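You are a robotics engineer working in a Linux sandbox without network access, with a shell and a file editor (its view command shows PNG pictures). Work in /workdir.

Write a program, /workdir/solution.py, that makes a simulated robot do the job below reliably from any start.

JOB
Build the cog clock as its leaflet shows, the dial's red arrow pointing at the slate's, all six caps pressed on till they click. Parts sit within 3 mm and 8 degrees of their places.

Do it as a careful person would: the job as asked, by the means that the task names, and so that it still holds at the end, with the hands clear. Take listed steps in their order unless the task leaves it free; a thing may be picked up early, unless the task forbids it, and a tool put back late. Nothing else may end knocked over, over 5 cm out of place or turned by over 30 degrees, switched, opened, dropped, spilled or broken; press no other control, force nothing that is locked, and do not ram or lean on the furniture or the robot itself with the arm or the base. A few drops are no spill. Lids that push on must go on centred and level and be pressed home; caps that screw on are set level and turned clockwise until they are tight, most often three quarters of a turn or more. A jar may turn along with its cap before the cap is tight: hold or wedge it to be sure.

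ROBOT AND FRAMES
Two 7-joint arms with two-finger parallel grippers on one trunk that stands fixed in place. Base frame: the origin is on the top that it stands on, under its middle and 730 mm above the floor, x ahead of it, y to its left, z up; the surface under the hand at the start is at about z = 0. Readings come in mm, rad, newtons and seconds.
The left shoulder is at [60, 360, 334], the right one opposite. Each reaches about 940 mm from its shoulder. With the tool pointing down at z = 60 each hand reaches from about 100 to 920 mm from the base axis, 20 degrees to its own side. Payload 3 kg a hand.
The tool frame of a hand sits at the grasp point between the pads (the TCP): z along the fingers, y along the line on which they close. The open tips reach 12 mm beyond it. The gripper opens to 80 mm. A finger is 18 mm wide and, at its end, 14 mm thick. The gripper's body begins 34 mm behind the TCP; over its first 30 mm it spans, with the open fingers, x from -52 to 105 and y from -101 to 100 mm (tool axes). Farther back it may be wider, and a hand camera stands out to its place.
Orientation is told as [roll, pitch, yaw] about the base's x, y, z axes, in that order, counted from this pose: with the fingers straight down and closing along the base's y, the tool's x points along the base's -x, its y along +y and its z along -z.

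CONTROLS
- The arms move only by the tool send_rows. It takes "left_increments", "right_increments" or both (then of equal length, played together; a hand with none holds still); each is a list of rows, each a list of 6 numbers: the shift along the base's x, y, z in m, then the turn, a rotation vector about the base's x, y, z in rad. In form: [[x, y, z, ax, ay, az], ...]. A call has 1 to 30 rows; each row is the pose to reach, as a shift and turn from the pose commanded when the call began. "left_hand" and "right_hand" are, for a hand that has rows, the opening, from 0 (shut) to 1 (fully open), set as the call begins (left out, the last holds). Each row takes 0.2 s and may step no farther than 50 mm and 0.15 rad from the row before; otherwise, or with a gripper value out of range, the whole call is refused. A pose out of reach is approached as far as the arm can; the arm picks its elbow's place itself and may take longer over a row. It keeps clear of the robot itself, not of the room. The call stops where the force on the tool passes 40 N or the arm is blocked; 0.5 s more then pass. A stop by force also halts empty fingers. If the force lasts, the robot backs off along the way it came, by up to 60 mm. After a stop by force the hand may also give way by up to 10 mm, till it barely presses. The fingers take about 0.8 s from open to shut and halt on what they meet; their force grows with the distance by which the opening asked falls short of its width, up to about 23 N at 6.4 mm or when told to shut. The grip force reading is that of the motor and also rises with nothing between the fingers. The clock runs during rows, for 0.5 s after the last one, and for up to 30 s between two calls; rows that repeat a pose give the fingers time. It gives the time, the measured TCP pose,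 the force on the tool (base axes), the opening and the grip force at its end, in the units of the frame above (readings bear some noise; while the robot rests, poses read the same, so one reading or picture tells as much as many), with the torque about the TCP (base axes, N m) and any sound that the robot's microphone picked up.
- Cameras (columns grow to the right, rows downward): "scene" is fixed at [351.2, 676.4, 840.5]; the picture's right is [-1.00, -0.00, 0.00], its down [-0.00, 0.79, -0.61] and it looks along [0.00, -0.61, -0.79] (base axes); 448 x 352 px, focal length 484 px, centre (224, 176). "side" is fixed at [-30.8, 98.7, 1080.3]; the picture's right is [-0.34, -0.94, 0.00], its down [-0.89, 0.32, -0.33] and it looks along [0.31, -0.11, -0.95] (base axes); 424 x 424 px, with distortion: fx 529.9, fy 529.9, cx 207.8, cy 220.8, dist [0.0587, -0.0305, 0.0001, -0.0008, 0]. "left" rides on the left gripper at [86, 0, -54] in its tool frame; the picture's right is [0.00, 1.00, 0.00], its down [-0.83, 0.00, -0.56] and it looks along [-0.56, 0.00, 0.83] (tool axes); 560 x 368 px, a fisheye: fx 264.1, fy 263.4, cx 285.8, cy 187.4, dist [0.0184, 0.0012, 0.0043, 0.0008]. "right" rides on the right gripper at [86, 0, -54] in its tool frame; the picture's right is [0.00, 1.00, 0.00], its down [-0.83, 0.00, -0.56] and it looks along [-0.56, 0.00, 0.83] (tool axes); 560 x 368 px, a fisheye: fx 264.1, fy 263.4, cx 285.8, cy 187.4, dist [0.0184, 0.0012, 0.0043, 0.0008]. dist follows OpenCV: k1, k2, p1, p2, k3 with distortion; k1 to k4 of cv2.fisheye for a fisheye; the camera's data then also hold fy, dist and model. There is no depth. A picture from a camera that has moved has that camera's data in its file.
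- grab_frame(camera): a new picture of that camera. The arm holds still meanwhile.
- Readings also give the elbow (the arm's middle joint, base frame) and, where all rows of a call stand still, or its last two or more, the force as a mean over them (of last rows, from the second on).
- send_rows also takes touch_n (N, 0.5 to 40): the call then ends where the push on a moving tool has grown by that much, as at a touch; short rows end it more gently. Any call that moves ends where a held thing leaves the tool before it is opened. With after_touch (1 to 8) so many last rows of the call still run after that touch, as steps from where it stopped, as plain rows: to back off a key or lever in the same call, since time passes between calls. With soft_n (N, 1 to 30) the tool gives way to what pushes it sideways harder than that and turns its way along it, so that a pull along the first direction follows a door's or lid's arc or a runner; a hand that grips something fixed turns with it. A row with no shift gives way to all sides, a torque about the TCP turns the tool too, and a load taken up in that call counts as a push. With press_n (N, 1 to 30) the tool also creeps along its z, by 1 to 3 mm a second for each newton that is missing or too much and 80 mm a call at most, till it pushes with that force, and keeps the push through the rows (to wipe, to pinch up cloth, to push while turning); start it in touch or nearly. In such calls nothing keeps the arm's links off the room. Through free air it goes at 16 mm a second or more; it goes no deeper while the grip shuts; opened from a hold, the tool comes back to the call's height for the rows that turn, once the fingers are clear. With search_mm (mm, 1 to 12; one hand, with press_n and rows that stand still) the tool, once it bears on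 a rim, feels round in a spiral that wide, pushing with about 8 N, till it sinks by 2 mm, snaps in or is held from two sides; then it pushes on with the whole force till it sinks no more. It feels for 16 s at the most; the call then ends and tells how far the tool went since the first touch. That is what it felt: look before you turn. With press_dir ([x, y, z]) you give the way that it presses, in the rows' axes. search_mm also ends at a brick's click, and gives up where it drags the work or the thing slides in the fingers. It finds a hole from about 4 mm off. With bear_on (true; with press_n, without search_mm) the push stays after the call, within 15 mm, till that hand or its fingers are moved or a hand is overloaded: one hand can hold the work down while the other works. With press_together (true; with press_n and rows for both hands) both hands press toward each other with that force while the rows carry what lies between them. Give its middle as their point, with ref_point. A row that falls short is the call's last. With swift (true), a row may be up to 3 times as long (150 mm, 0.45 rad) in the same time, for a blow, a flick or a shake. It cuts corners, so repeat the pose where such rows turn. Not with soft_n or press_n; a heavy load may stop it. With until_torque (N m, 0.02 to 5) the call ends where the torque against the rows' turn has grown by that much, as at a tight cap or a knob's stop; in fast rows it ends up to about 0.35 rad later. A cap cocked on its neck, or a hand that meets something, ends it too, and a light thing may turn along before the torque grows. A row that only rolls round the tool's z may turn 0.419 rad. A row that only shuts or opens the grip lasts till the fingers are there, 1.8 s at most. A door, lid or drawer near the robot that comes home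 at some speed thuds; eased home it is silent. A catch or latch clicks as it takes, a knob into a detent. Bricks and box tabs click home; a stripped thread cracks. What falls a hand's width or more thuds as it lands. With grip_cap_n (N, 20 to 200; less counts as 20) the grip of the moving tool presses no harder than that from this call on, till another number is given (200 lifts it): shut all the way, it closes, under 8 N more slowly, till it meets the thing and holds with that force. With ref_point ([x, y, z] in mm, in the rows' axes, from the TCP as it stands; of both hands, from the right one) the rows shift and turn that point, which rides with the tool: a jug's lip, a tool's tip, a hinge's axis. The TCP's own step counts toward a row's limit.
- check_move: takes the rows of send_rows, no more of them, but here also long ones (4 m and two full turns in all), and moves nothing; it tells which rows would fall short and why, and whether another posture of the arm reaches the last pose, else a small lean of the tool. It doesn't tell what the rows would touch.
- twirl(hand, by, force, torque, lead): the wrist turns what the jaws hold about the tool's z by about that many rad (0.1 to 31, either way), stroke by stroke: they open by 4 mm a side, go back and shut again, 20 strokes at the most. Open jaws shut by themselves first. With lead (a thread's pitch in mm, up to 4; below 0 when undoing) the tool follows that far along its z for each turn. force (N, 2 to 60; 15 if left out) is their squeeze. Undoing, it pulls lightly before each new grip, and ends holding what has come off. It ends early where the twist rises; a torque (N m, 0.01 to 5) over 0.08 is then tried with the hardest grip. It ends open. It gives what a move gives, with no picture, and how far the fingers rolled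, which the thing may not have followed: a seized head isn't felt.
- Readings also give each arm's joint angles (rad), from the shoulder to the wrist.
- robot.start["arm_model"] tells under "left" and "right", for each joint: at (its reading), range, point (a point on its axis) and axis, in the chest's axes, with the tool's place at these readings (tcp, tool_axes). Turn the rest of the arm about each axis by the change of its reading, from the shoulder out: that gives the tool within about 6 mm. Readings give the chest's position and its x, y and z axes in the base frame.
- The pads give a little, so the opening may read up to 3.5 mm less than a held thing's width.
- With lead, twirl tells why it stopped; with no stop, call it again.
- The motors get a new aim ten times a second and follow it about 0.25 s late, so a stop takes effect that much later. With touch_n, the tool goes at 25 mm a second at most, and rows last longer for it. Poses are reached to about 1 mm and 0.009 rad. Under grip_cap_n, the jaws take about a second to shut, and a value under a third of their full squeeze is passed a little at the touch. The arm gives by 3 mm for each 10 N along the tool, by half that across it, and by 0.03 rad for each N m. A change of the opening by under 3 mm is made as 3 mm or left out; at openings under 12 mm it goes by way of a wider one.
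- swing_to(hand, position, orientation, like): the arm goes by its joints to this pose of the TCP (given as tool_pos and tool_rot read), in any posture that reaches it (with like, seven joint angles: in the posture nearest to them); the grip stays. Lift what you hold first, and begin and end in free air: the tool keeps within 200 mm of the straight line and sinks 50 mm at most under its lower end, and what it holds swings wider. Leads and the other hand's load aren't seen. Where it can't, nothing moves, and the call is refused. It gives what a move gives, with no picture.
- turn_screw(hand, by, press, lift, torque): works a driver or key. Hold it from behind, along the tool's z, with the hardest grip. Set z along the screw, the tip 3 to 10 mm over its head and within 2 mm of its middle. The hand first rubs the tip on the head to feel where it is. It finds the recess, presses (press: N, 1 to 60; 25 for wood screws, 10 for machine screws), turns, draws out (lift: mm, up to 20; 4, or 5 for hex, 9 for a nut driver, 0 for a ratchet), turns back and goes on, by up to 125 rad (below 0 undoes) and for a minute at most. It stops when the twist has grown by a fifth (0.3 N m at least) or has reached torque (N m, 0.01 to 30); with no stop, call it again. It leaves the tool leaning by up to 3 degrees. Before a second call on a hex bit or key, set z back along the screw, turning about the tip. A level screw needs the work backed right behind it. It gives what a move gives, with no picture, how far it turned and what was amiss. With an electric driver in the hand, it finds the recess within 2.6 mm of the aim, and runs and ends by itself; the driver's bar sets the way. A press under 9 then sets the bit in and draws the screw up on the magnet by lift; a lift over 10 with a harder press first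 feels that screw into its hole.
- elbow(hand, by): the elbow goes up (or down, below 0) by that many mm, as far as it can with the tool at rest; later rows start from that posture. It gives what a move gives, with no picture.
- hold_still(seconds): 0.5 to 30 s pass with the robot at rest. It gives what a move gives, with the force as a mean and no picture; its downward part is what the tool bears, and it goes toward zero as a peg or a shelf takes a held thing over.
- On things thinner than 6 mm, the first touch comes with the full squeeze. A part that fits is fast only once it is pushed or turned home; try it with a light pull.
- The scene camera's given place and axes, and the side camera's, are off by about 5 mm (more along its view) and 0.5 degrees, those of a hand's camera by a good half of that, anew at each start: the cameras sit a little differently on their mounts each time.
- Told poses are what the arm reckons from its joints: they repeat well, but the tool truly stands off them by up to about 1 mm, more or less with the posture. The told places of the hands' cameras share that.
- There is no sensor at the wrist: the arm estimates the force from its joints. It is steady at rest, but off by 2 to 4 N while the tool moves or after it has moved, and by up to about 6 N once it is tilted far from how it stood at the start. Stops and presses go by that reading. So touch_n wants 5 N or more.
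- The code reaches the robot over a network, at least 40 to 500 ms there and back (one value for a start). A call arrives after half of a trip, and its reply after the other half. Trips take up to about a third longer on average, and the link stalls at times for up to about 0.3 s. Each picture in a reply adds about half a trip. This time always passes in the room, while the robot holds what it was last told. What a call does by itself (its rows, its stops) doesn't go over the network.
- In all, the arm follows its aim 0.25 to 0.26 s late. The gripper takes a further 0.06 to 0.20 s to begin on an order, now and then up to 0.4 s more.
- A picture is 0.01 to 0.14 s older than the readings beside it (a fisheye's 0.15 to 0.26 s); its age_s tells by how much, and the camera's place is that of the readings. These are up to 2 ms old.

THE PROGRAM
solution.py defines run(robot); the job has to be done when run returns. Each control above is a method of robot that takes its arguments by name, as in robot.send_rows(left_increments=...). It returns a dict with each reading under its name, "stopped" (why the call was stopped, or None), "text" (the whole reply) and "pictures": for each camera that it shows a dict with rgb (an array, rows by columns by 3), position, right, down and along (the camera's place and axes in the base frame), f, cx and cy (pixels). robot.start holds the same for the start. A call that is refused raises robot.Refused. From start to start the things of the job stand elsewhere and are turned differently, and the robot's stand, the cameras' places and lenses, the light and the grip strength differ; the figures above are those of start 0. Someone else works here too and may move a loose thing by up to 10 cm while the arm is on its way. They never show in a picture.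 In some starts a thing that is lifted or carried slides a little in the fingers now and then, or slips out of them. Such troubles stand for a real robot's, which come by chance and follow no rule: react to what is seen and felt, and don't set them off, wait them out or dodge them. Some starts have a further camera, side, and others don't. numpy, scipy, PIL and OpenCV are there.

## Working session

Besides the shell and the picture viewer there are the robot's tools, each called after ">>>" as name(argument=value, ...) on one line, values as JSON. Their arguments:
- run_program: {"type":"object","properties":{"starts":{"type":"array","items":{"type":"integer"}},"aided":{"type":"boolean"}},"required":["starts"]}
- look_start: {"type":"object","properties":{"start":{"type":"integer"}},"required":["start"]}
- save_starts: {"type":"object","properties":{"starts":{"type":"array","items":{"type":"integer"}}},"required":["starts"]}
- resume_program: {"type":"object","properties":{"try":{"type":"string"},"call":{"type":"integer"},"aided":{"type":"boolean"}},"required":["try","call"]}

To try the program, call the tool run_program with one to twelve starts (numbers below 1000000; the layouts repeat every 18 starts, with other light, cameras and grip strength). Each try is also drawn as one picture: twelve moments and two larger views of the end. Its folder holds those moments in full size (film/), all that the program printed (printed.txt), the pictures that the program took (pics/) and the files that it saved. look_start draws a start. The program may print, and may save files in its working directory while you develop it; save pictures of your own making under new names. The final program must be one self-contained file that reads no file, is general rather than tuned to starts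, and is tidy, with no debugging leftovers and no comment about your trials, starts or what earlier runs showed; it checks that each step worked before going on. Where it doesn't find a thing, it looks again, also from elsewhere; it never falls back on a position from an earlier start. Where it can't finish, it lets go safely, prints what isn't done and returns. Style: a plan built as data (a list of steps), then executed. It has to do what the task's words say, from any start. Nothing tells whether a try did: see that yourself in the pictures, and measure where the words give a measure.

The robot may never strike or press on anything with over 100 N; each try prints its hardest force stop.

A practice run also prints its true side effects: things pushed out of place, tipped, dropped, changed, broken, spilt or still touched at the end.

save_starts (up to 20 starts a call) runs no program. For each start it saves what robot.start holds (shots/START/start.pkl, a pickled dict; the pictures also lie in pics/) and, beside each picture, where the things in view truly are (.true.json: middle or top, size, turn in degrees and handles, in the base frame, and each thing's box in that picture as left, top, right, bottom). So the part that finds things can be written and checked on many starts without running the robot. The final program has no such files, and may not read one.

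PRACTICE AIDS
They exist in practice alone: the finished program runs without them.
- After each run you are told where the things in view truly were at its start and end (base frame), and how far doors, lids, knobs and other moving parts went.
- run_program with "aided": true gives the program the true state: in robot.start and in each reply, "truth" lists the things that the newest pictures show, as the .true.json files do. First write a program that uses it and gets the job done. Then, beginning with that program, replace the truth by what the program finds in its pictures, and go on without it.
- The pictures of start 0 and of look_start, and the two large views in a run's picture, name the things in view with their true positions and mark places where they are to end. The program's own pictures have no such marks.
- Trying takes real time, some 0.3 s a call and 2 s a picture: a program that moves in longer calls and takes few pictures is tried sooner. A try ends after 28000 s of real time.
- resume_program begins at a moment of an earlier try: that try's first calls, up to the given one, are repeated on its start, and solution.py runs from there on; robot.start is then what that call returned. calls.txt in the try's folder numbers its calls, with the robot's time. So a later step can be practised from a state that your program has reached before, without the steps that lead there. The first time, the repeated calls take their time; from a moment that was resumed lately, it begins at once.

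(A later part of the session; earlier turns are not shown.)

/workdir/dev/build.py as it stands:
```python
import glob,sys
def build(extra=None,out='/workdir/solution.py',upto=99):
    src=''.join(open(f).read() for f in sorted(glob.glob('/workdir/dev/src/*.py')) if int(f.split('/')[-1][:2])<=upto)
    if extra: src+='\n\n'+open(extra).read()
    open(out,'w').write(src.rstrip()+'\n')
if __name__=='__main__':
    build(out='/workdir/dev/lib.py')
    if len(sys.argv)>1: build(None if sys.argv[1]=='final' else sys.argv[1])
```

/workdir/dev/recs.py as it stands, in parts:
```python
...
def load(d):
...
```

```bash
cd /workdir && cat dev/dbg.py dev/pics.py dev/recs.py dev/t_align.py dev/t_slide.py
```

```text
import time,pickle
LOG=open('log.txt','w')
def log(*a): print(*a,file=LOG,flush=True)
REC=[]
P=lambda p:(p.pos,p.rot)
def r1(v): return np.round(v,1).tolist()
class Spy:
    def __init__(s,robot): s.r=robot; s.start=robot.start; s.Refused=robot.Refused; s.truth=[]; s.n=0; s.pic=0
    def __getattr__(s,name):
        def call(**k):
            try: o=getattr(s.r,name)(**k)
            except s.Refused as e: s.n+=1; log('  #',s.n,name,'REFUSED',str(e)[:200]); raise
            s.n+=1
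            if name=='grab_frame': s.truth=o.get('truth') or []; s.pic+=1
            side='left' if 'left_increments' in k or k.get('hand')=='left' else 'right'
            opts={a:b for a,b in k.items() if 'increments' not in a and a not in('position','orientation','like','press_dir')}
            if name=='check_move':
                if 'fall short' in o['text']: log('  #',s.n,'check',o['text'][:130].replace('\n',' '))
            elif name!='grab_frame' and (o.get('stopped') or 'heard' in o['text'] or 'press_n' in k):
                log('  #',s.n,name,opts,r1(o[side+'_tool_pos']),'F',r1(o[side+'_contact_force']),'w',o[side+'_gripper_width'],(o.get('stopped') or '').split('; the commanded')[0].replace('the force on the tool changed by as much as was asked','touch').split(': ',1)[-1][:150],[l for l in o['text'].split('\n') if 'heard' in l or 'went since' in l])
            if name=='elbow': log('  #',s.n,'elbow',r1(o[side+'_joint angles']))
            return o
        return call
class Dbg(Builder):
    def true(s,kind,mid):
        T=[t for t in s.spy.truth if kind.name in t['name']]
        t=min(T,key=lambda t:np.linalg.norm(mid-t['centre']),default=None)
        return t if t and np.linalg.norm(mid-t['centre'])<25 else None
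    def err(s,kind,pose):
        m=pose@((kind.hull.min(0)+kind.hull.max(0))/2); t=s.true(kind,m)
        return f"e{r1(m-t['centre'])} tilt {pose.tilt:.0f}/{t['tilt']} ey {wrap(pose.yaw-t['yaw'],kind.period) if kind.period else 0:.1f}" if t else f"tilt {pose.tilt:.0f}"
    def examine(s,spot,kinds):
        p=super().examine(spot,kinds); log(' examine',s.spy.n,f'p{s.spy.pic}',r1(spot.middle),'->',p and (p.kind.name,r1(p.middle),s.err(p.kind,p.pose))); return p
    def take_stock(s):
        super().take_stock(); log(' stock',s.spy.n,len(s.scene.loose),'slate',r1(s.scene.slate.pos),round(s.scene.slate.yaw,1))
    def take(s,part,options):
        t=time.process_time(); options=list(options); arm=super().take(part,options)
        log(' take',s.spy.n,part.kind.name,len(options),arm and (arm.side,arm.opening,'hub at',r1(arm.load.middle),'tooltilt',round(180-arm.pose.tilt),'yaw',round(bearing(-arm.pose.rot[:,0]))),f'{time.process_time()-t:.0f}s'); return arm
    def put_aside(s,arm):
        load=arm.load; super().put_aside(arm); log(' aside',s.spy.n,r1(s.scene.loose[-1].middle),'tilt',round(load.carried(arm.pose).pose.tilt))
    def debug_load(s,arm,view,firm,slid):
        s.rec('load',arm); k=arm.load.kind; was=view.tool@arm.load.pose
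        d=lambda f:f"sh{f.share:.2f} net{f.net:.0f} d{r1((f.pose@k.core-was@k.core)@view.tool.rot)} r{r1(np.degrees(rotvec(f.pose.rot@was.rot.T))@view.tool.rot)}"
        log('  load',s.spy.n,f'p{s.spy.pic}','firm',d(firm),s.err(k,firm.pose),'| slid',d(slid),'SLID' if slid.net>firm.net else '')
    def debug_slate(s,view,fit):
        log('  slate',f"sh{fit.share:.2f} d{r1(fit.pose.pos-s.scene.slate.pos)} yaw {fit.pose.yaw:.1f} tilt {fit.pose.tilt:.1f}")
    def push_on(s,arm,end,search):
        ok=super().push_on(arm,end,search); log('  push',s.spy.n,ok,r1(arm.pose.pos-end.pos)); s.rec('push',arm,ok=ok,end=P(end),at=P(arm.pose)); return ok
    def rec(s,what,arm,**k):
        REC.append(dict(what=what,pic=s.spy.pic,side=arm.side,opening=arm.opening,mount=arm.mount.pos,tint=arm.board_tint,slate=P(s.scene.slate),seated=[(p.kind.name,P(p.pose)) for p in s.scene.seated],load=arm.load and (arm.load.kind.name,P(arm.load.pose)),step=(s.step.part,s.step.pin,s.step.yaw),truth=s.spy.truth,**k)); pickle.dump(REC,open('rec.pkl','wb'))
    def confirm(s,arm,step):
        s.spy.pic+=1; s.rec('confirm',arm); s.spy.pic-=1; return super().confirm(arm,step)
    def debug_confirm(s,step,view,seen,fit):
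        log('  confirm',s.spy.n,f'p{s.spy.pic}',f"sh{fit.share:.2f} d{r1(fit.pose.pos-seen.pos)} dyaw {wrap(fit.pose.yaw-seen.yaw):.1f}",s.err(step.kind,fit.pose))
def run(robot):
    spy=Spy(robot); b=Dbg(spy); b.spy=spy
    try:
        b.draw_back()
        for step in PLAN:
            log('STEP',spy.n,step.part,step.pin,f'cpu {time.process_time():.0f}')
            b.step=step; b.carry_out(step)
        b.park()
        print('done')
    except Trouble as t: print('FAILED',t); log('FAILED',t)
import sys,cv2,numpy as np,glob
# pics.py dir n n n ... : contact sheet of the program's pictures (rotated so that the fingers are at the top)
d=sys.argv[1]; ims=[]
for n in sys.argv[2:]:
    f=sorted((f for f in glob.glob(f'{d}/pics/*.png') if '/000_' not in f),key=lambda f:int(f.split('/')[-1].split('_')[0]))[int(n)-1]; im=cv2.imread(f); im=(255*(im/255.)**0.75).astype(np.uint8)
    cv2.putText(im,f.split('/')[-1],(4,16),0,0.5,(0,255,255),1,cv2.LINE_AA); ims.append(im)
c=min(3,len(ims))
while len(ims)%c: ims.append(ims[0]*0)
cv2.imwrite('/workdir/view/a.png',np.vstack([np.hstack(ims[i:i+c]) for i in range(0,len(ims),c)]))
import sys,os; os.environ['OMP_NUM_THREADS']=os.environ['OPENBLAS_NUM_THREADS']='1'; sys.path.insert(0,'/workdir/dev')
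import pickle,glob,numpy as np,lib,data
from lib import *
cv2.setNumThreads(1)
def files(d): return sorted((f[:-4] for f in glob.glob(f'{d}/pics/*.png') if '/000_' not in f),key=lambda f:int(f.split('/')[-1].split('_')[0]))
def load(d):
    R=pickle.load(open(d+'/rec.pkl','rb')); F=files(d)
    for r in R:
        r['file']=F[r['pic']-1] if r['pic']<=len(F) else None
        r['slate']=Pose(*r['slate']); r['seated']=[Part(KINDS[k],Pose(*p)) for k,p in r['seated']]
        r['load']=r['load'] and Part(KINDS[r['load'][0]],Pose(*r['load'][1])); r['step']=Step(*r['step']); r['dir']=d
        for k in('end','at'):
            if k in r: r[k]=Pose(*r[k])
    return R
def view(r):
    p=data.pic(r['file']); v=View(p,r['opening'],Pose(r['mount'],CAMERA_MOUNT.rot)); v.tint-=r['tint']; v.rgb=p['rgb']; return v
class B(Builder):
    def __init__(s,r):
        s.scene=Scene.__new__(Scene); s.scene.slate=r['slate']; s.scene.seated=r['seated']; s.scene.loose=[]; s.scene.board=Pose([340,0,12]); s.scene.board_half=np.array([165.,370])
    def debug_slate(s,v,f): s.sf=f
    def debug_load(s,a,v,f,g): s.firm,s.slid=f,g
class A:
    def __init__(s,r): s.load=r['load']
from recs import *
def job(d):
    R=load(d); out=[]
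    for i,r in enumerate(R[:-2]):
        if r['what']!='load' or (i and R[i-1]['what']=='push' and not R[i-1]['ok']): continue
        p,c=R[i+1],R[i+2]
        if p['what']!='push': continue
        v=view(r); b=B(r); a=A(r); b.check_load(a,v); seen=b.check_slate(v,a.load.carried(v.tool)); pin=np.array(PINS[r['step'].pin],float)
        top=seen@pin; eye=v.pose.pos; topB=eye+(top-eye)*(24+pin[2]-eye[2])/(top[2]-eye[2])
        v2=view(c); b2=B(c); s2=b2.check_slate(v2); top2=s2@pin; e2=v2.pose.pos; top2B=e2+(top2-e2)*(24+pin[2]-e2[2])/(top2[2]-e2[2])
        T=v.tool.rot; loc=lambda u: (u*(X+Y))@T[:,:2]
        foot=lambda f: (p['at']@(v.tool.inv@f.pose)).pos
        out.append((d[-2:],r['side'][0],r['step'].part[:9],p['ok'],round(p['at'].pos[2]-p['end'].pos[2],1),round(top[2]-24-pin[2],1),'S' if b.slid.net>b.firm.net else '-',round(180-v.tool.tilt),
            loc(foot(b.firm)-top2),loc(foot(b.firm)-top2B),loc(p['at'].pos-p['end'].pos),loc(top2-top),loc(b.firm.pose.pos-(v.tool@r['load'].pose).pos)))
    return out
from multiprocessing import Pool
R=[o for x in Pool(2).map(job,sys.argv[1:],1) for o in x]
print('start side part ok dz slatez slid tilt | resA resB tooldev slatemove inhand')
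for o in R: print(*o[:8],'|',*[np.round(u,1) for u in o[8:]])
G=[o for o in R if o[3]]
for k in range(8,13): u=np.array([o[k] for o in G]); print(k,np.median(u,0).round(2),u.std(0).round(2))
from recs import *
n=0
for d in sys.argv[1:]:
    R=load(d)
    for i,r in enumerate(R):
        if r['what']!='load' or (i and R[i-1]['what']=='push' and not R[i-1]['ok']): continue
        p=data.pic(r['file']); tool=Pose(p['position'],Rotation.from_matrix(np.array([p['right'],p['down'],p['along']]).T).as_matrix())@CAMERA_MOUNT.inv
        k=r['load'].kind; pose=tool@r['load'].pose; m=pose@((k.hull.min(0)+k.hull.max(0))/2)
        T=[t for t in r['truth'] if k.name in t['name'] and np.linalg.norm(m-t['centre'])<15]
        if T:
            t=min(T,key=lambda t:np.linalg.norm(m-t['centre'])); e=(t['centre']-m); ey=wrap(t['yaw']-pose.yaw,k.period) if k.period else 0; n+=1
            if np.abs(e).max()>1.9 or abs(e[2])>1.4 or t['tilt']>1 or abs(ey)>2: print(d[-7:],r['side'],k.name,'p',r['pic'],e.round(1),(e@tool.rot).round(1),'tilt',t['tilt'],'yaw',round(ey,1))
print(n)
```

View /workdir/start0/pics/000_side.png

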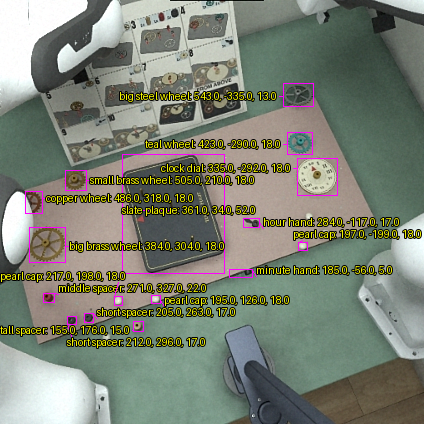

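```bash
cd /workdir && ls view | head -50; ls runs/018_start11 | head; sed -n 1,60p runs/018_start11/log.txt | cut -c1-220
```

```text
a.png
b.png
leaf0.png
leaf1.png
leaf2.png
s0.png
s1.png
scenes0.png
scenes1.png
calls.txt
film
film.png
log.txt
pics
printed.txt
rec.pkl
solution.py
STEP 4 big steel wheel lower right cpu 1
 stock 36 19 slate [364.4, 0.2, 24.0] -89.8
 examine 43 p11 [461.3, -351.7, 17.0] -> ('big steel wheel', [461.9, -349.4, 18.0], 'e[-1.1, 0.6, 0.0] tilt 0/0 ey 0.5')
 take 51 big steel wheel 72 ('right', 14.8, 'hub at', [0.1, -0.0, 10.4], 'tooltilt', 0, 'yaw', -174) 1s
  load 57 p13 firm sh0.57 net135 d[0.9, -0.1, -0.2] r[-0.0, -0.2, -0.1] e[-1.4, 0.8, 0.5] tilt 0/0 ey -0.0 | slid sh0.57 net84 d[1.3, -0.1, -0.6] r[-0.0, 0.0, -0.1] 
  slate sh0.80 d[-0.8, -0.4, 1.3] yaw -89.8 tilt 0.2
  push 59 True [0.7, 0.8, 0.3]
  slate sh0.80 d[-0.2, 0.0, 1.3] yaw -89.8 tilt 0.2
  confirm 62 p14 sh0.52 d[-0.2, 0.3, -0.8] dyaw 0.1 e[-1.5, 0.1, 0.5] tilt 0/0 ey 0.3
STEP 62 big brass wheel upper left cpu 9
 examine 74 p16 [442.6, 282.3, 17.0] -> ('big brass wheel', [444.3, 283.1, 18.0], 'e[-0.7, 0.1, 0.0] tilt 0/0 ey -0.3')
 take 82 big brass wheel 72 ('left', 15.2, 'hub at', [0.2, 0.0, 10.6], 'tooltilt', 0, 'yaw', -100) 1s
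  load 87 p18 firm sh0.66 net225 d[-0.3, -0.1, -0.5] r[-0.0, -0.2, 0.1] e[-0.5, -0.6, -0.2] tilt 0/0 ey 0.0 | slid sh0.67 net171 d[0.2, -0.1, -1.1] r[-0.0, 0.1, 0.1] 
  slate sh0.83 d[1.6, -0.0, 0.4] yaw -89.9 tilt 0.2
  # 89 send_rows {'touch_n': 12} [395.5, 63.7, 40.1] F [-1.3, -1.3, 2.0] w 15.2 touch []
  push 89 True [0.6, -0.2, 0.0]
  slate sh0.86 d[-0.1, 0.3, 0.2] yaw -89.8 tilt 0.2
  confirm 92 p19 sh0.66 d[-0.1, -0.0, -0.7] dyaw 0.2 e[-0.4, 0.2, -0.3] tilt 0/0 ey 0.3
STEP 92 tall spacer centre cpu 12
 examine 108 p21 [214.7, 221.9, 17.0] -> ('tall spacer', [213.9, 218.5, 27.0], 'e[-1.0, -0.5, 0.0] tilt 0/0 ey 0.0')
 take 116 tall spacer 96 ('right', 14.8, 'hub at', [0.0, 0.0, 21.8], 'tooltilt', 0, 'yaw', -172) 2s
  load 121 p23 firm sh0.62 net46 d[-0.0, -0.0, -0.0] r[0.0, 0.1, -0.0] e[-1.7, 0.5, -0.2] tilt 0/1 ey 0.0 | slid sh0.63 net40 d[-1.7, -0.1, 1.6] r[0.0, 2.5, -0.0] 
  slate sh0.90 d[-0.8, 0.6, 0.9] yaw -89.7 tilt 0.2
  push 123 True [0.1, -0.4, 0.4]
  slate sh0.91 d[-0.1, 0.1, 1.0] yaw -89.8 tilt 0.3
  confirm 126 p24 sh0.71 d[0.0, 0.1, 0.2] dyaw 0.0 e[-0.9, 0.9, 1.2] tilt 0/0 ey 0.0
STEP 126 middle spacer upper right cpu 16
 examine 138 p26 [203.1, 284.3, 17.0] -> ('middle spacer', [203.6, 282.4, 22.0], 'e[-0.4, -0.6, 0.0] tilt 0/0 ey 0.0')
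 take 152 middle spacer 96 ('right', 15.4, 'hub at', [0.3, 0.0, 7.0], 'tooltilt', 12, 'yaw', 125) 0s
  load 156 p28 firm sh0.63 net56 d[-0.4, -0.1, 0.0] r[-0.0, 0.1, 0.0] e[-2.1, 2.2, 0.3] tilt 0/0 ey 0.0 | slid sh0.66 net47 d[-0.7, -0.1, 0.3] r[-0.0, 1.7, -0.0] 
  slate sh0.72 d[0.0, -0.9, 0.6] yaw -89.8 tilt 0.3
  push 158 True [0.0, 0.4, -0.1]
  slate sh0.72 d[0.3, -0.8, 0.4] yaw -90.0 tilt 0.3
  confirm 161 p29 sh0.70 d[-0.1, -0.0, -0.3] dyaw 0.0 e[-0.7, 0.1, 0.4] tilt 0/0 ey 0.0
STEP 161 short spacer left cpu 19
  # 162 elbow [0.0, 0.3, 0.6, 2.5, 0.1, 0.4, -1.6]
  # 167 elbow [0.4, 0.2, 0.5, 2.7, 0.5, 0.6, 0.5]
 examine 176 p31 [191.3, -61.0, 12.9] -> ('minute hand', [189.2, -60.2, 16.5], 'e[-0.4, -0.6, -0.5] tilt 0/0 ey 0.0')
 examine 189 p33 [199.1, -312.0, 17.0] -> ('hour hand', [194.7, -309.0, 16.5], 'e[0.1, 0.0, -0.5] tilt 0/0 ey 0.5')
 examine 206 p35 [192.9, 174.1, 17.0] -> None
 examine 218 p37 [228.7, 402.4, 5.0] -> ('short spacer', [227.6, 402.8, 5.0], 'e[-0.3, -0.2, 0.0] tilt 0/0 ey 0.0')
  # 219 elbow [-0.5, 0.2, -0.6, 2.8, 0.7, 1.1, 0.0]
 take 232 short spacer 96 ('right', 15.0, 'hub at', [-0.4, -0.0, 11.2], 'tooltilt', 12, 'yaw', 180) 0s
  # 233 elbow [1.1, 1.3, 0.4, 0.8, -0.2, 1.2, -1.8]
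  load 238 p39 firm sh0.52 net33 d[-0.3, -0.1, 0.1] r[-0.0, 0.1, -0.0] e[-2.5, 0.9, 0.1] tilt 0/0 ey 0.0 | slid sh0.61 net34 d[-1.6, -0.1, 1.1] r[-0.0, 1.2, 0.0] SLID
  slate sh0.84 d[0.1, 0.4, 0.7] yaw -89.9 tilt 0.2
  # 240 send_rows {'touch_n': 12} [344.4, 72.9, 68.0] F [0.4, 0.3, 1.4] w 15.0 touch []
  push 240 False [0.0, 0.0, 27.5]
  load 242 p40 firm sh0.22 net-27 d[-1.0, -0.0, -0.1] r[-0.0, -0.0, 0.0] e[-3.6, 1.9, -0.8] tilt 0/18 ey 0.0 | slid sh0.57 net28 d[-2.2, -0.1, 0.6] r[-0.0, -16.1, -0.0] SLID
  slate sh0.85 d[0.1, 0.3, 0.7] yaw -89.9 tilt 0.3
  # 244 send_rows {'touch_n': 12} [342.4, 74.6, 62.4] F [1.4, -0.1, 0.3] w 15.0 touch []
  push 244 False [-1.0, 0.8, 20.3]
  load 246 p41 firm sh0.14 net-29 d[-1.1, 0.2, -0.1] r[-0.0, 0.0, -0.0] e[-4.6, 2.0, -5.7] tilt 0/15 ey 0.0 | slid sh0.55 net20 d[-1.2, -0.0, -2.6] r[-0.0, -11.0, -0.0] SLID
  slate sh0.93 d[-0.2, -0.1, 0.8] yaw -89.8 tilt 0.1
  # 248 send_rows {'touch_n': 12} [342.6, 73.7, 63.1] F [0.8, -1.4, 0.6] w 15.0 touch []
  # 249 send_rows {'press_n': 8, 'search_mm': 4} [341.8, 72.2, 58.5] F [-0.9, -2.9, 1.8] w 15.0 it sank and bears again, or is held from two sides ['the right tool went since the first touch: [-0.5, -2.6, 0.1]']
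  push 249 False [-0.6, -1.8, 18.2]
  TROUBLE the short spacer does not go onto its pin
 aside 258 [371.6, -192.0, 16.0] tilt 0
 examine 266 p43 [371.6, -192.0, 16.0] -> ('short spacer', [365.8, -186.3, 17.0], 'e[-1.1, 0.7, 0.0] tilt 0/0 ey 0.0')
```

```bash
cd /workdir && grep -v "check " runs/018_start3/log.txt | grep -v "^  slate\|^  load\|confirm" | cut -c1-200 | head -90; head -c 1200 runs/018_start3/calls.txt
```

```text
STEP 4 big steel wheel lower right cpu 1
 stock 36 18 slate [366.4, -1.1, 24.0] -90.0
 examine 44 p11 [513.1, -365.6, 17.0] -> ('big steel wheel', [512.2, -363.9, 18.0], 'e[1.2, -0.9, 0.0] tilt 0/0 ey 0.1')
 take 52 big steel wheel 72 ('right', 14.8, 'hub at', [-0.5, -0.0, 10.4], 'tooltilt', 0, 'yaw', -21) 1s
  push 59 True [0.3, 0.8, 0.3]
STEP 62 big brass wheel upper left cpu 10
 examine 77 p16 [517.5, 278.4, 17.0] -> ('big brass wheel', [515.9, 280.1, 18.0], 'e[0.9, 0.1, 0.0] tilt 0/0 ey -0.3')
 take 87 big brass wheel 72 ('left', 15.2, 'hub at', [0.3, 0.0, 10.9], 'tooltilt', 0, 'yaw', -78) 1s
  # 94 send_rows {'touch_n': 12} [395.3, 63.7, 40.5] F [1.1, -1.0, 0.6] w 15.2 touch []
  push 94 True [-0.7, -0.6, -0.0]
STEP 97 tall spacer centre cpu 15
 examine 105 p21 [176.4, 353.2, 5.0] -> ('tall spacer', [178.7, 349.2, 15.0], 'e[1.8, 0.2, 0.0] tilt 0/0 ey 0.0')
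 take 105 tall spacer 96 None 0s
 take 113 tall spacer 279 ('left', 14.8, 'hub at', [-6.4, -0.0, 15.8], 'tooltilt', 53, 'yaw', 15) 4s
 aside 118 [290.1, 486.2, 15.0] tilt 1
 examine 125 p24 [290.1, 486.2, 15.0] -> ('tall spacer', [290.0, 485.9, 15.0], 'e[2.1, -0.1, 0.0] tilt 0/0 ey 0.0')
 take 133 tall spacer 96 ('left', 14.8, 'hub at', [0.3, -0.0, 19.2], 'tooltilt', 12, 'yaw', -29) 2s
  push 141 True [0.5, -0.1, -0.1]
STEP 144 middle spacer upper right cpu 24
  # 145 elbow [-1.0, -0.2, 2.0, 2.6, 0.4, 0.3, 0.1]
  # 150 elbow [-2.2, -0.3, 2.2, 2.8, 0.3, 0.7, -0.3]
 examine 153 p29 [305.4, 399.0, 5.0] -> ('middle spacer', [306.5, 396.8, 10.0], 'e[1.6, -0.2, 0.0] tilt 0/0 ey 0.0')
  # 154 elbow [-2.6, -0.5, 2.6, 2.4, 0.2, 1.1, -0.3]
 take 163 middle spacer 90 ('left', 14.8, 'hub at', [-0.4, -0.0, 8.7], 'tooltilt', 12, 'yaw', -43) 0s
  # 164 elbow [-2.1, -0.2, 2.2, 2.9, 1.9, 0.3, -2.5]
  push 172 True [-0.1, -0.0, 0.3]
STEP 175 short spacer left cpu 27
  # 176 elbow [-1.8, -0.4, 2.7, 2.4, 0.1, 0.3, 0.6]
  # 184 elbow [-1.3, -0.4, 2.5, 2.5, 0.5, 0.4, 0.4]
 examine 188 p34 [237.4, -59.0, 17.0] -> ('hour hand', [238.2, -60.1, 16.5], 'e[1.2, 0.2, -0.5] tilt 0/0 ey -0.6')
  # 189 elbow [-1.4, -0.3, 2.6, 2.6, 0.4, 0.4, -3.6]
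  # 196 elbow [-1.8, -0.4, 2.7, 2.6, 0.6, 1.1, -0.0]
 examine 206 p36 [132.3, 145.8, 5.0] -> ('short spacer', [132.9, 145.9, 5.0], 'e[2.0, -0.1, 0.0] tilt 0/0 ey 0.0')
 take 217 short spacer 96 ('right', 14.8, 'hub at', [-0.3, -0.0, 9.5], 'tooltilt', 0, 'yaw', -90) 1s
  # 218 elbow [1.1, 0.5, 0.3, 2.3, -0.4, 0.4, -3.0]
  push 226 True [0.2, 0.2, 0.4]
STEP 229 short spacer right cpu 35
  # 230 elbow [1.6, 0.4, -0.5, 2.3, 0.4, 0.5, 1.2]
 examine 242 p41 [104.5, -157.6, 5.0] -> ('minute hand', [97.9, -161.8, 4.5], 'e[1.2, -0.7, -0.5] tilt 0/0 ey 0.1')
 examine 251 p43 [218.9, 332.5, 17.0] -> ('short spacer', [219.6, 334.2, 17.0], 'e[1.7, 0.2, 0.0] tilt 0/0 ey 0.0')
 take 264 short spacer 96 ('right', 14.8, 'hub at', [-0.3, 0.0, 11.1], 'tooltilt', 12, 'yaw', 149) 0s
  # 271 send_rows {'touch_n': 12} [386.8, -81.8, 68.6] F [0.2, 1.2, -0.3] w 14.8 touch []
  push 271 False [0.5, -0.1, 29.1]
  # 275 send_rows {'touch_n': 12} [385.8, -82.1, 68.3] F [0.5, 0.5, 0.6] w 14.8 the force on the tool passed its limit at 40 N (the readings are from after the stop) []
  push 275 False [-0.4, -0.5, 28.8]
  # 279 send_rows {'touch_n': 12} [386.5, -82.7, 68.3] F [1.3, -0.7, -0.2] w 14.8 touch []
  # 280 send_rows {'press_n': 8, 'search_mm': 4} [384.1, -79.9, 60.5] F [0.8, -0.2, -0.5] w 14.8 it sank and bears again, or is held from two sides ['the right tool went since the first touch: [-2.6, 
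  push 280 False [-2.1, 1.9, 21.0]
  TROUBLE the short spacer does not go onto its pin
  # 283 elbow [-0.0, 0.2, 0.7, 2.6, 0.3, 0.4, -1.9]
  # 286 send_rows {'touch_n': 6} [452.3, -255.2, 28.4] F [1.4, -0.3, -0.8] w 14.8 touch []
 aside 288 [448.9, -253.2, 17.9] tilt 0
 examine 295 p49 [448.9, -253.2, 17.9] -> ('short spacer', [451.0, -254.0, 17.0], 'e[1.0, -1.0, 0.0] tilt 0/0 ey 0.0')
 take 304 short spacer 96 ('right', 15.2, 'hub at', [0.0, 0.0, 9.6], 'tooltilt', 0, 'yaw', 62) 0s
  # 311 send_rows {'touch_n': 12} [383.7, -79.4, 66.4] F [-1.3, 1.9, -0.6] w 14.8 touch []
  push 311 False [-0.2, -0.3, 27.8]
  # 315 send_rows {'touch_n': 12} [382.7, -77.5, 64.2] F [0.1, 2.1, -1.9] w 15.2 touch []
  push 315 False [0.1, 0.3, 26.0]
  TROUBLE the short spacer has slid too far in the fingers
 aside 323 [448.7, -253.4, 20.0] tilt 0
 examine 330 p55 [448.7, -253.4, 20.0] -> ('short spacer', [450.8, -255.5, 17.0], 'e[1.9, -0.5, 0.0] tilt 0/0 ey 0.0')
 take 339 short spacer 96 ('right', 14.8, 'hub at', [0.0, -0.0, 9.6], 'tooltilt', 0, 'yaw', 15) 0s
  push 346 True [0.1, -0.2, -0.1]
STEP 349 teal wheel right cpu 48
 examine 356 p60 [385.2, -181.5, 17.0] -> ('teal wheel', [386.5, -180.6, 18.0], 'e[1.5, -0.6, 0.0] tilt 0/0 ey -0.6')
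 take 364 teal wheel 72 ('right', 14.8, 'hub at', [0.4, -0.0, 10.6], 'tooltilt', 0, 'yaw', 77) 1s
  push 371 True [-0.0, 1.7, 0.2]
STEP 374 copper wheel left cpu 50
 examine 387 p65 [361.5, 292.5, 17.0] -> ('copper wheel', [363.2, 295.1, 18.0], 'e[1.2, 0.1, 0.0] tilt 0/0 ey 0.1')
 take 395 copper wheel 72 ('left', 14.8, 'hub at', [0.1, 0.0, 12.6], 'tooltilt', 12, 'yaw', -144) 1s
  push 402 True [-0.6, -0.6, -0.1]
STEP 405 small brass wheel upper right cpu 53
 examine 412 p70 [389.4, 172.5, 17.0] -> ('small brass wheel', [389.9, 174.9, 18.0], 'e[0.9, -0.1, 0.0] tilt 0/0 ey -0.2')
 take 420 small brass wheel 72 ('left', 15.2, 'hub at', [0.2, 0.0, 10.5], 'tooltilt', 0, 'yaw', 22) 0s
  push 426 True [0.0, 0.1, -0.2]
STEP 429 cap lower right cpu 55
 examine 447 p75 [210.5, -199.8, 17.0] -> ('cap', [210.4, -200.6, 18.0], 'e[1.4, -0.6, 0.0] tilt 0/0 ey 0.0')
 take 455 cap 96 ('left', 14.8, 'hub at', [0.5, 0.0, 8.7], 'tooltilt', 0, 'yaw', 4) 0s
  # 462 send_rows {'touch_n': 12} [333.3, -61.8, 52.3] F [-1.9, -0.8, 3.2] w 14.8 touch []
  # 463 send_rows {'press_n': 20} [332.9, -61.8, 50.3] F [-5.0, 4.5, 20.1] w 14.8  ['heard: snap']
  push 463 True [-0.6, -0.2, 1.1]
STEP 466 cap upper left cpu 57
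 examine 481 p80 [237.2, 165.3, 17.0] -> ('cap', [238.4, 164.8, 18.0], 'e[1.4, -0.2, 0.0] tilt 0/0 ey 0.0')
 take 489 cap 96 ('right', 14.8, 'hub at', [0.1, 0.0, 8.7], 'tooltilt', 0, 'yaw', 136) 0s
  # 496 send_rows {'touch_n': 12} [397.0, 63.6, 57.8] F [-0.1, 0.1, 0.5] w 14.8 touch []
  push 496 False [0.7, 0.4, 7.2]
  # 500 send_rows {'touch_n': 12} [397.0, 63.3, 57.7] F [0.4, 1.4, -0.1] w 14.8 touch []
  push 500 False [0.4, 0.1, 7.1]
  # 504 send_rows {'touch_n': 12} [396.4, 63.1, 57.4] F [0.1, 0.5, -1.1] w 14.8 touch []
  # 505 send_rows {'press_n': 8, 'search_mm': 4} [394.0, 60.6, 52.2] F [-1.2, -0.4, -1.1] w 14.8 it sank and bears again, or is held from two sides ['the right tool went since the first touch: [-1.5, 
1 1.9 s send_rows
2 4.1 s swing_to
3 5.5 s send_rows
4 7.4 s swing_to
5 9.3 s swing_to
6 9.6 s check_move
7 12.0 s send_rows
8 12.3 s grab_frame
9 12.8 s check_move
10 15.4 s send_rows
11 15.7 s grab_frame
12 16.1 s check_move
13 19.1 s send_rows
14 19.5 s grab_frame
15 19.9 s check_move
16 22.5 s send_rows
17 22.8 s grab_frame
18 23.4 s check_move
19 27.6 s send_rows
20 29.6 s swing_to
21 31.5 s swing_to
22 31.8 s check_move
23 34.2 s send_rows
24 34.5 s grab_frame
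25 35.0 s check_move
26 37.6 s send_rows
27 37.9 s grab_frame
28 38.4 s check_move
29 41.0 s send_rows
30 41.3 s grab_frame
31 41.8 s check_move
32 44.4 s send_rows
33 44.7 s grab_frame
34 45.3 s check_move
35 48.3 s send_rows
36 48.6 s grab_frame
37 54.3 s check_move
38 58.1 s send_rows
39 61.5 s send_rows
40 62.6 s send_rows
41 62.9 s grab_frame
42 63.6 s check_move
43 68.2 s send_rows
44 68.4 s grab_frame
45 71.4 s check_move
46 73.2 s send_rows
47 74.9 s send_rows
48 75.2 s grab_frame
49 76.6 s send_rows
50 78.8 s send_rows
51 80.4 s send_rows
52 82.0 s send_rows
53 82.4 s check_move
54 83.6 s send_rows
55 87.0 s send_rows
56 88.2 s send_rows
57 88.5 s grab_frame
58 90.0 s send_rows
59 92.1 s send_rows
60 93.9 s sen
```

```bash
cd /workdir && python - <<'E'
import pickle,numpy as np,glob
f=glob.glob('shots/*/start.pkl')[0]
s=pickle.load(open(f,'rb'))
for side in ('left','right'):
    m=s['arm_model'][side]
    for k in m: print(side,k,np.round(m[k],2).tolist())
E
cat dev/data.py | head -40; cat dev/mot.py | head -60
```

```text
left at [0.27, 0.26, 0.15, 1.75, -0.04, 1.14, 0.42]
left range [[-2.86, 2.86], [-1.73, 1.73], [-2.86, 2.86], [0.1, 3.04], [-2.86, 2.86], [-0.58, 3.12], [-3.65, 2.08]]
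left point [[60.0, 360.0, 0.0], [60.0, 360.0, 0.0], [137.8, 338.8, 305.6], [210.8, 306.6, 284.7], [561.4, 152.3, 197.8], [561.4, 152.3, 197.8], [641.7, 116.2, 90.8]]
left axis [[0.0, 0.0, -1.0], [0.26, 0.96, 0.0], [-0.25, 0.07, -0.97], [0.39, 0.92, -0.04], [-0.83, 0.37, 0.42], [0.41, 0.91, 0.0], [-0.0, 0.0, 1.0]]
import glob,json,numpy as np,cv2
def survey_dir(s): return glob.glob(f'/workdir/runs/0[01][890]_start{s}')[0]
def pic(path):
    p=json.load(open(path+'.json')); p['rgb']=cv2.imread(path+'.png')[...,::-1].copy(); return p
def survey(s):
    return [(f.split('_')[-1][:-4],f[:-4]) for f in sorted(glob.glob(survey_dir(s)+'/pics/*.png')) if '/000_' not in f]
def truth(s):
    seen={}
    for f in sorted(glob.glob(f'/workdir/shots/{s}/pics/*.true.json')):
        for t in json.load(open(f))['things']: seen[(t['name'],tuple(t['centre']))]=t
    return [seen[k] for k in sorted(seen)]
import pickle,os
def mounts(s):
    import lib
    f=f'/tmp/mount{s}.pkl'
    if not os.path.exists(f):
        pickle.dump({h:lib.find_mount(pic([p for a,p in survey(s) if a==h][0]),80).pos for h in('left','right')},open(f,'wb'))
    return {h:lib.Pose(p,lib.CAMERA_MOUNT.rot) for h,p in pickle.load(open(f,'rb')).items()}
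def views(s):
    import lib
    m=mounts(s); out=[]
    for h,f in survey(s):
        p=pic(f); v=lib.View(p,80,m[h]); v.rgb=p['rgb']; v.side=h; out.append(v)
    return out
def balanced(s):
    import lib
    V=views(s)
    for h in('left','right'):
        t=lib.commonest_tint(np.vstack([v.board_tint() for v in V if v.side==h]))
        for v in V:
            if v.side==h: v.tint=v.tint-t
    return V
def looks(d):
    """yields scene, [(kinds,middle,weight,views,truth)]"""
    import lib
    D=pickle.load(open(d+'/looks.pkl','rb')); sc=lib.Scene.__new__(lib.Scene); sc.loose=[]; sc.seated=[]
    for k,v in D['scene'].items(): setattr(sc,k,lib.Pose(*v) if k in('board','slate','leaflet') else v)
    files=sorted(f[:-4] for f in glob.glob(d+'/pics/*.png') if '/000_' not in f)
    n=sum(len(s[3]) for s in D['spots']); files=files[len(files)-n:]; out=[]
    for kinds,mid,w,rec in D['spots']:
import numpy as np, pickle
from scipy.spatial.transform import Rotation as Rot
R0=np.diag([-1.,1.,-1.])
def rpy(r,p,y): return Rot.from_euler('xyz',[r,p,y]).as_matrix()@R0
class M:
    def __init__(s,robot): s.r=robot; s.last=robot.start
    def pose(s,h): return np.array(s.last[h+'_tool_pos']),rpy(*s.last[h+'_tool_rot'])
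    def go(s,h,pos,R=None,grip=None,step=40,hold=1,**kw):
        p,Rc=s.pose(h); d=(np.array(pos,float)-p); w=np.zeros(3) if R is None else Rot.from_matrix(R@Rc.T).as_rotvec()
        n=int(max(1,np.ceil(np.linalg.norm(d)/step),np.ceil(np.linalg.norm(w)/0.14)))
        rows=[list(map(float,list(d*(i+1)/n/1000)+list(w*(i+1)/n))) for i in range(n)]
        rows+= [rows[-1]]*min(hold,30-n)
        a={h+'_increments':rows}
        if grip is not None: a[h+'_hand']=grip
        s.last=s.r.send_rows(**a,**kw)
        p2,R2=s.pose(h)
        print(h,'go',np.round(pos,1),'->',p2,'rot',s.last[h+'_tool_rot'],'F',s.last[h+'_contact_force'],'w',s.last[h+'_gripper_width'],s.last[h+'_grasp_force'],'stop',s.last['stopped'],'t',s.last['time'],list(s.last.get('pictures',{})))
        return s.last
    def pic(s,c):
        o=s.r.grab_frame(camera=c); return oTraceback (most recent call last):
  File "<stdin>", line 6, in <module>
    return _wrapfunc(a, 'round', decimals=decimals, out=out)
    return _wrapit(obj, method, *args, **kwds)
    result = getattr(arr, method)(*args, **kwds)
numpy._core._exceptions._UFuncOutputCastingError: Cannot cast ufunc 'multiply' output from dtype('float64') to dtype('bool') with casting rule 'same_kind'
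```

```bash
cd /workdir && python - <<'E'
import pickle,numpy as np,glob
f=glob.glob('shots/*/start.pkl')[0]
s=pickle.load(open(f,'rb'))
for side in ('left','right'):
    m=s['arm_model'][side]
    print(side,list(m))
    for k in ('range',): print(side,k,np.round(m[k],2).tolist())
    for k in m:
        if k not in ('at','range','point','axis','tcp','tool_axes'): print(k,m[k])
E
grep -v "^  slate\|^  load\|confirm" runs/018_start3/log.txt | awk '/check /{n++; if(n%25!=1) next} {print}' | cut -c1-210 | sed -n 92,150p
```

```text
left ['at', 'range', 'point', 'axis', 'slides', 'tcp', 'tool_axes']
left range [[-2.86, 2.86], [-1.73, 1.73], [-2.86, 2.86], [0.1, 3.04], [-2.86, 2.86], [-0.58, 3.12], [-3.65, 2.08]]
slides [False, False, False, False, False, False, False]
right ['at', 'range', 'point', 'axis', 'slides', 'tcp', 'tool_axes']
right range [[-2.86, 2.86], [-1.73, 1.73], [-2.86, 2.86], [0.1, 3.04], [-2.86, 2.86], [-0.58, 3.12], [-3.65, 2.08]]
slides [False, False, False, False, False, False, False]
  push 506 True [-2.9, -3.0, 0.5]
STEP 509 cap left cpu 59
 examine 529 p87 [253.7, 202.7, 17.0] -> ('cap', [254.2, 202.0, 18.0], 'e[1.2, -0.0, 0.0] tilt 0/0 ey 0.0')
 take 537 cap 96 ('right', 14.8, 'hub at', [0.3, -0.0, 9.1], 'tooltilt', 0, 'yaw', 137) 0s
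  # 544 send_rows {'touch_n': 12} [341.6, 71.8, 67.7] F [-0.1, 0.2, -0.8] w 14.8 touch []
  push 544 False [0.0, 0.2, 6.7]
  # 548 send_rows {'touch_n': 12} [341.4, 72.2, 67.5] F [-1.1, 2.6, -0.7] w 14.8 touch []
  push 548 False [-0.8, 0.7, 6.5]
  # 552 send_rows {'touch_n': 12} [343.1, 71.5, 67.7] F [1.3, 0.1, 0.8] w 14.8 touch []
  # 553 send_rows {'press_n': 8, 'search_mm': 4} [339.4, 73.6, 62.2] F [1.0, 0.5, 3.2] w 14.8 it sank and bears again, or is held from two sides ['the right tool went since the first touch: [-3.3, 1.5, -5.4]']
  # 554 send_rows {'press_n': 20} [339.6, 73.4, 61.0] F [-3.4, -6.2, 21.5] w 14.8  ['heard: snap']
  push 554 True [-2.6, 1.8, 0.0]
STEP 557 cap right cpu 62
 examine 571 p94 [273.1, 323.2, 17.0] -> ('cap', [275.2, 321.9, 16.8], 'tilt 1')
  # 572 check left hand would fall short: row 9, 10, 11 (row 9: joint 4 at its end (1 is at the shoulder); short by 20.0 mm and 0.052 rad; anoth
 take 586 cap 96 ('left', 14.8, 'hub at', [0.7, -0.0, 9.7], 'tooltilt', 11, 'yaw', 61) 1s
  # 587 elbow [2.0, 0.7, -1.4, 3.0, 1.6, 0.8, 0.1]
  # 594 elbow [2.0, 0.7, -1.4, 3.0, 1.6, 0.8, 0.1]
  # 601 elbow [2.0, 0.7, -1.4, 3.0, 1.6, 0.8, 0.1]
  # 608 elbow [2.0, 0.7, -1.4, 3.0, 1.6, 0.8, 0.1]
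  # 610 check left hand would fall short: row 1, 2 (row 1: joint 4 at its end (1 is at the shoulder); short by 78.0 mm and 0.0 rad; another post
  # 615 elbow [2.0, 0.7, -1.4, 3.0, 1.6, 0.8, 0.1]
  # 622 elbow [2.0, 0.7, -1.4, 3.0, 1.6, 0.8, 0.1]
  # 629 elbow [2.0, 0.7, -1.4, 3.0, 1.6, 0.8, 0.1]
  # 636 elbow [2.0, 0.7, -1.4, 3.0, 1.6, 0.8, 0.1]
  # 639 check left hand would fall short: row 1 (row 1: joint 4 at its end (1 is at the shoulder); short by 16.0 mm and 0.0 rad; another posture
  # 643 elbow [2.0, 0.7, -1.4, 3.0, 1.6, 0.8, 0.1]
  # 650 elbow [2.0, 0.7, -1.4, 3.0, 1.6, 0.8, 0.1]
  # 657 elbow [2.0, 0.7, -1.4, 3.0, 1.6, 0.8, 0.1]
  # 664 elbow [2.0, 0.7, -1.4, 3.0, 1.6, 0.8, 0.1]
  # 668 check left hand would fall short: row 1, 2 (row 1: joint 4 at its end (1 is at the shoulder); short by 58.0 mm and 0.0 rad; another post
  # 671 elbow [2.0, 0.7, -1.4, 3.0, 1.6, 0.8, 0.1]
  # 678 elbow [2.0, 0.7, -1.4, 3.0, 1.6, 0.8, 0.1]
  # 685 elbow [2.0, 0.7, -1.4, 3.0, 1.6, 0.8, 0.1]
  # 692 elbow [2.0, 0.7, -1.4, 3.0, 1.6, 0.8, 0.1]
  # 697 check left hand would fall short: row 1 (row 1: joint 4 at its end (1 is at the shoulder); short by 16.0 mm and 0.0 rad; another posture
  # 699 elbow [2.0, 0.7, -1.4, 3.0, 1.6, 0.8, 0.1]
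  # 706 elbow [2.0, 0.7, -1.4, 3.0, 1.6, 0.8, 0.1]
  # 713 elbow [2.0, 0.7, -1.4, 3.0, 1.6, 0.8, 0.1]
  # 720 elbow [2.0, 0.7, -1.4, 3.0, 1.6, 0.8, 0.1]
  # 726 check left hand would fall short: row 1 (row 1: joint 4 at its end (1 is at the shoulder); short by 38.0 mm and 0.0 rad; another posture
  # 727 elbow [2.0, 0.7, -1.4, 3.0, 1.6, 0.8, 0.1]
  # 734 elbow [2.0, 0.7, -1.4, 3.0, 1.6, 0.8, 0.1]
  # 741 elbow [2.0, 0.7, -1.4, 3.0, 1.6, 0.8, 0.1]
  # 748 elbow [2.0, 0.7, -1.4, 3.0, 1.6, 0.8, 0.1]
  # 755 elbow [2.0, 0.7, -1.4, 3.0, 1.6, 0.8, 0.1]
  # 756 check left hand would fall short: row 1, 2 (row 1: joint 4 at its end (1 is at the shoulder); short by 16.0 mm and 0.0 rad; another post
  # 762 elbow [2.0, 0.7, -1.4, 3.0, 1.6, 0.8, 0.1]
  # 769 elbow [2.0, 0.7, -1.4, 3.0, 1.6, 0.8, 0.1]
  # 776 elbow [2.0, 0.7, -1.4, 3.0, 1.6, 0.8, 0.1]
  # 783 elbow [2.0, 0.7, -1.4, 3.0, 1.6, 0.8, 0.1]
  # 785 check left hand would fall short: row 1, 2, 3 (row 1: joint 4 at its end (1 is at the shoulder); short by 78.0 mm and 0.0 rad; another p
  # 790 elbow [2.0, 0.7, -1.4, 3.0, 1.6, 0.8, 0.1]
  # 797 elbow [2.0, 0.7, -1.4, 3.0, 1.6, 0.8, 0.1]
  # 804 elbow [2.0, 0.7, -1.4, 3.0, 1.6, 0.8, 0.1]
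  # 811 elbow [2.0, 0.7, -1.4, 3.0, 1.6, 0.8, 0.1]
  # 814 check left hand would fall short: row 1 (row 1: joint 4 at its end (1 is at the shoulder); short by 16.0 mm and 0.0 rad; another posture
  # 818 elbow [2.0, 0.7, -1.4, 3.0, 1.6, 0.8, 0.1]
  TROUBLE the cap can't be brought to its pin as it is held
```

```bash
cd /workdir/dev && python build.py && timeout 550 python t_align.py ../runs/018_start* 2>&1 | tail -62 | cut -c1-150
```

```text
start side part ok dz slatez slid tilt | resA resB tooldev slatemove inhand
t1 r big steel True 0.1 1.2 - 0 | [0.1 0.1] [0.9 0.1] [-0.1  0.2] [-0.2  0.2] [ 0.7 -0.1]
t1 l big brass True 0.2 0.6 - 0 | [0. 0.] [0.5 0. ] [0.1 0.1] [0.1 0.1] [ 0. -0.]
t1 r tall spac True -0.3 1.3 - 25 | [-1.   0.3] [-0.5  0.3] [-0.2  0.2] [0.8 0. ] [-0.6 -0.1]
t1 r middle sp True 0.1 1.3 - 0 | [-0.8 -0.3] [ 0.4 -0.3] [-0.1  0.3] [0.7 0.6] [-0.6 -0.1]
t1 l short spa False 20.8 0.6 S 1 | [ 0.6 -0.3] [ 1.1 -0.3] [-0.4 -0.2] [-0.1  0.1] [-0.9  0. ]
t1 r short spa True -0.7 0.7 - 0 | [-0.8 -0.1] [ 0.  -0.1] [-0.5 -0.1] [0.4 0. ] [-0.4 -0.1]
t1 r teal whee True 0.4 1.1 - 0 | [-1.4  0.9] [-0.2  0.9] [-1.   0.7] [ 0.3 -0.2] [-1.2 -0.1]
t1 l copper wh False 4.7 0.7 - 0 | [-0.   0.1] [0.7 0.1] [0.1 0.3] [0.1 0.2] [ 0.2 -0. ]
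11 r big steel True 0.3 1.3 - 0 | [-0.8 -0.9] [ 0.4 -0.9] [-0.8 -0.7] [-0.   0.2] [ 0.9 -0.1]
11 l big brass True 0.0 0.6 - 0 | [-0.5  0.7] [-0.1  0.7] [-0.2  0.6] [ 0.3 -0.1] [-0.3 -0.1]
11 r tall spac True 0.4 0.9 - 0 | [0.3 0.4] [1.  0.4] [0.1 0.4] [-0.1 -0.1] [ 0. -0.]
11 r middle sp True -0.1 0.7 - 12 | [-1.3 -0.6] [-0.4 -0.6] [-0.4 -0.2] [0.9 0.3] [-0.3 -0.1]
11 r short spa False 27.5 0.9 S 12 | [1.5 0.5] [2.9 0.5] [ 0. -0.] [-0.1 -0.3] [-0.3 -0.1]
11 r short spa False 20.5 0.7 S 0 | [ 0.4 -0.8] [ 1.1 -0.8] [-0.6 -0.8] [ 0. -0.] [-0.9 -0.2]
11 r teal whee True 0.1 1.3 - 0 | [-1.1 -0.6] [ 0.1 -0.6] [-1.  -0.6] [ 0.1 -0. ] [-0.8  0.1]
11 l copper wh True 0.2 0.7 - 0 | [-1.6 -1. ] [-1.1 -1. ] [-0.7 -0.3] [0.9 0.6] [-1.9 -0.1]
11 l small bra True 0.1 0.8 - 0 | [-1.8  0.3] [-0.9  0.3] [-1.6  0.2] [ 0.2 -0.1] [-1.5 -0. ]
11 l cap True -0.4 0.8 - 12 | [ 0.6 -0.4] [ 1.  -0.5] [ 0.8 -0.4] [0.3 0. ] [ 0.7 -0. ]
11 l cap True 1.1 0.7 S 25 | [-1.7  0.7] [-1.4  0.7] [-0.8  0.5] [ 0.1 -0.1] [-1.2 -0. ]
11 l cap True -10.8 0.8 S 12 | [-1.9  1.2] [-0.7  1.2] [-1.3  1.2] [0.3 0.1] [-0.5 -0. ]
11 l cap True -10.6 0.6 - 12 | [-5.  -2.4] [-3.9 -2.5] [-2.7  1. ] [2.2 3.6] [-1.3 -0. ]
11 l cap True -1.1 0.9 - 0 | [-2.7  0.5] [-1.7  0.4] [-2.6  0.5] [0.1 0.1] [-1.2 -0. ]
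11 r dial True 1.2 1.1 - 12 | [-0.3 -0.5] [ 1.  -0.4] [-0.5 -0.7] [-0.2 -0.3] [ 0.8 -0.1]
11 l hour hand True 0.5 0.6 - 12 | [-1.3  0.9] [-0.2  0.9] [-1.   0.8] [ 0.3 -0.1] [-0.6 -0. ]
11 l minute ha True -0.4 0.8 - 0 | [-0.7 -1. ] [-0.2 -1. ] [-0.4 -0.6] [0.3 0.4] [-0.6 -0. ]
11 l cap True 0.6 0.5 - 0 | [-0.1 -0.3] [ 0.5 -0.3] [-0.3 -0.4] [-0.1 -0.1] [ 1. -0.]
t3 r big steel True 0.3 0.8 - 0 | [-0.7  0.8] [0.1 0.8] [-0.6  0.7] [ 0.2 -0.1] [0.3 0.1]
t3 l big brass True -0.0 0.3 - 0 | [-0.7 -0.9] [-0.1 -0.9] [-0.6 -0.7] [0.1 0.1] [-0.5 -0. ]
t3 l tall spac True -0.1 0.2 - 12 | [-0.7  0.1] [-0.3  0.1] [-0.5  0.2] [0.1 0.1] [-0.7 -0.3]
t3 l middle sp True 0.3 0.6 - 12 | [-0.2 -0.3] [ 0.5 -0.2] [ 0.1 -0. ] [0.4 0.2] [-0.6 -0. ]
t3 r short spa True 0.4 0.4 - 0 | [-0.3  0.3] [-0.   0.3] [-0.1  0.3] [ 0.3 -0. ] [-1.   0.1]
t3 r short spa False 29.1 0.7 - 12 | [ 0.7 -0.3] [ 1.6 -0.3] [ 0.4 -0.3] [-0.3  0. ] [-1.2  0. ]
t3 r short spa True -0.1 1.4 - 0 | [-0.8  0.1] [0.6 0.1] [-0.2 -0.1] [ 0.6 -0.2] [-0.5  0.1]
t3 r teal whee True 0.2 1.5 - 0 | [-1.3  0.9] [0.5 0.9] [-1.5  0.9] [-0.1 -0. ] [-0.5  0. ]
t3 l copper wh True -0.1 0.4 - 12 | [-1.  -0.6] [-0.6 -0.6] [-0.6 -0.5] [0.3 0.1] [-1.6 -0. ]
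t3 l small bra True -0.2 0.6 - 0 | [-0.1  0. ] [0.5 0. ] [-0.   0.1] [0.1 0.1] [-0.1  0.1]
t3 l cap True 1.1 0.6 S 0 | [0.4 0. ] [0.7 0. ] [ 0.6 -0.2] [-0.4 -0.2] [ 0.3 -0. ]
t3 r cap False 7.2 1.4 - 0 | [-0.1 -0.5] [ 1.3 -0.5] [-0.  -0.8] [ 0.1 -0.3] [-0.4 -0. ]
t3 r cap False 6.7 1.4 - 0 | [-0.3  0.1] [1.5 0.1] [-0.1 -0.1] [ 0.2 -0.3] [-1.2  0.1]
t3 l cap True 0.3 0.7 - 12 | [-0.7 -0.7] [-0.  -0.7] [-0.5 -0.8] [ 0.2 -0.2] [-1.1  0. ]
t3 l cap False 6.2 0.3 - 0 | [-0.  -0.1] [ 0.6 -0.1] [-0.2  0. ] [-0.2  0.1] [-0.7  0.1]
t3 r dial True 0.7 1.3 - 12 | [-0.1  1.2] [1.6 1.2] [-0.5  0.9] [-0.4 -0.4] [0.4 0.1]
t3 r hour hand True 0.5 1.2 - 0 | [-1.1  0.7] [0.2 0.7] [-0.8  0.7] [ 0.2 -0. ] [-1.3  0.1]
t3 l minute ha True -0.2 0.6 - 12 | [-0.   0.6] [0.4 0.6] [-0.4  0.4] [-0.3 -0.3] [-2.2  0.1]
t3 r cap True 0.2 0.9 - 12 | [-0.2 -0.1] [ 0.4 -0.1] [ 0.1 -0. ] [0.3 0.1] [0.1 0.2]
t8 r big steel True 0.1 0.9 - 0 | [0.4 0.1] [1.3 0.2] [-0.1  0.3] [-0.5  0.2] [-0.6 -0.2]
t8 l big brass True -0.1 0.4 - 0 | [-1.7 -0.5] [-1.5 -0.5] [-1.5 -0.7] [ 0.1 -0.2] [-1.5  0. ]
t8 r tall spac True -0.4 1.0 - 12 | [-1.  1.] [-0.2  1. ] [-0.7  0.1] [ 0.3 -0.9] [-0.9  0.1]
t8 r middle sp False 37.1 1.3 - 25 | [ 0.3 -0.1] [ 0.9 -0.1] [ 0.3 -0.3] [-0.1 -0.1] [ 0.5 -0.2]
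t8 l short spa False 21.8 -0.3 S 12 | [0.5 1.1] [0.9 1.1] [-0.   0.9] [ 0.3 -0.2] [-2.1  0. ]
8 [-0.76  0.08] [0.97 0.74]
9 [0.06 0.07] [0.96 0.74]
10 [-0.49  0.15] [0.7  0.54]
11 [0.19 0.01] [0.45 0.61]
12 [-0.59 -0.02] [0.77 0.08]
```

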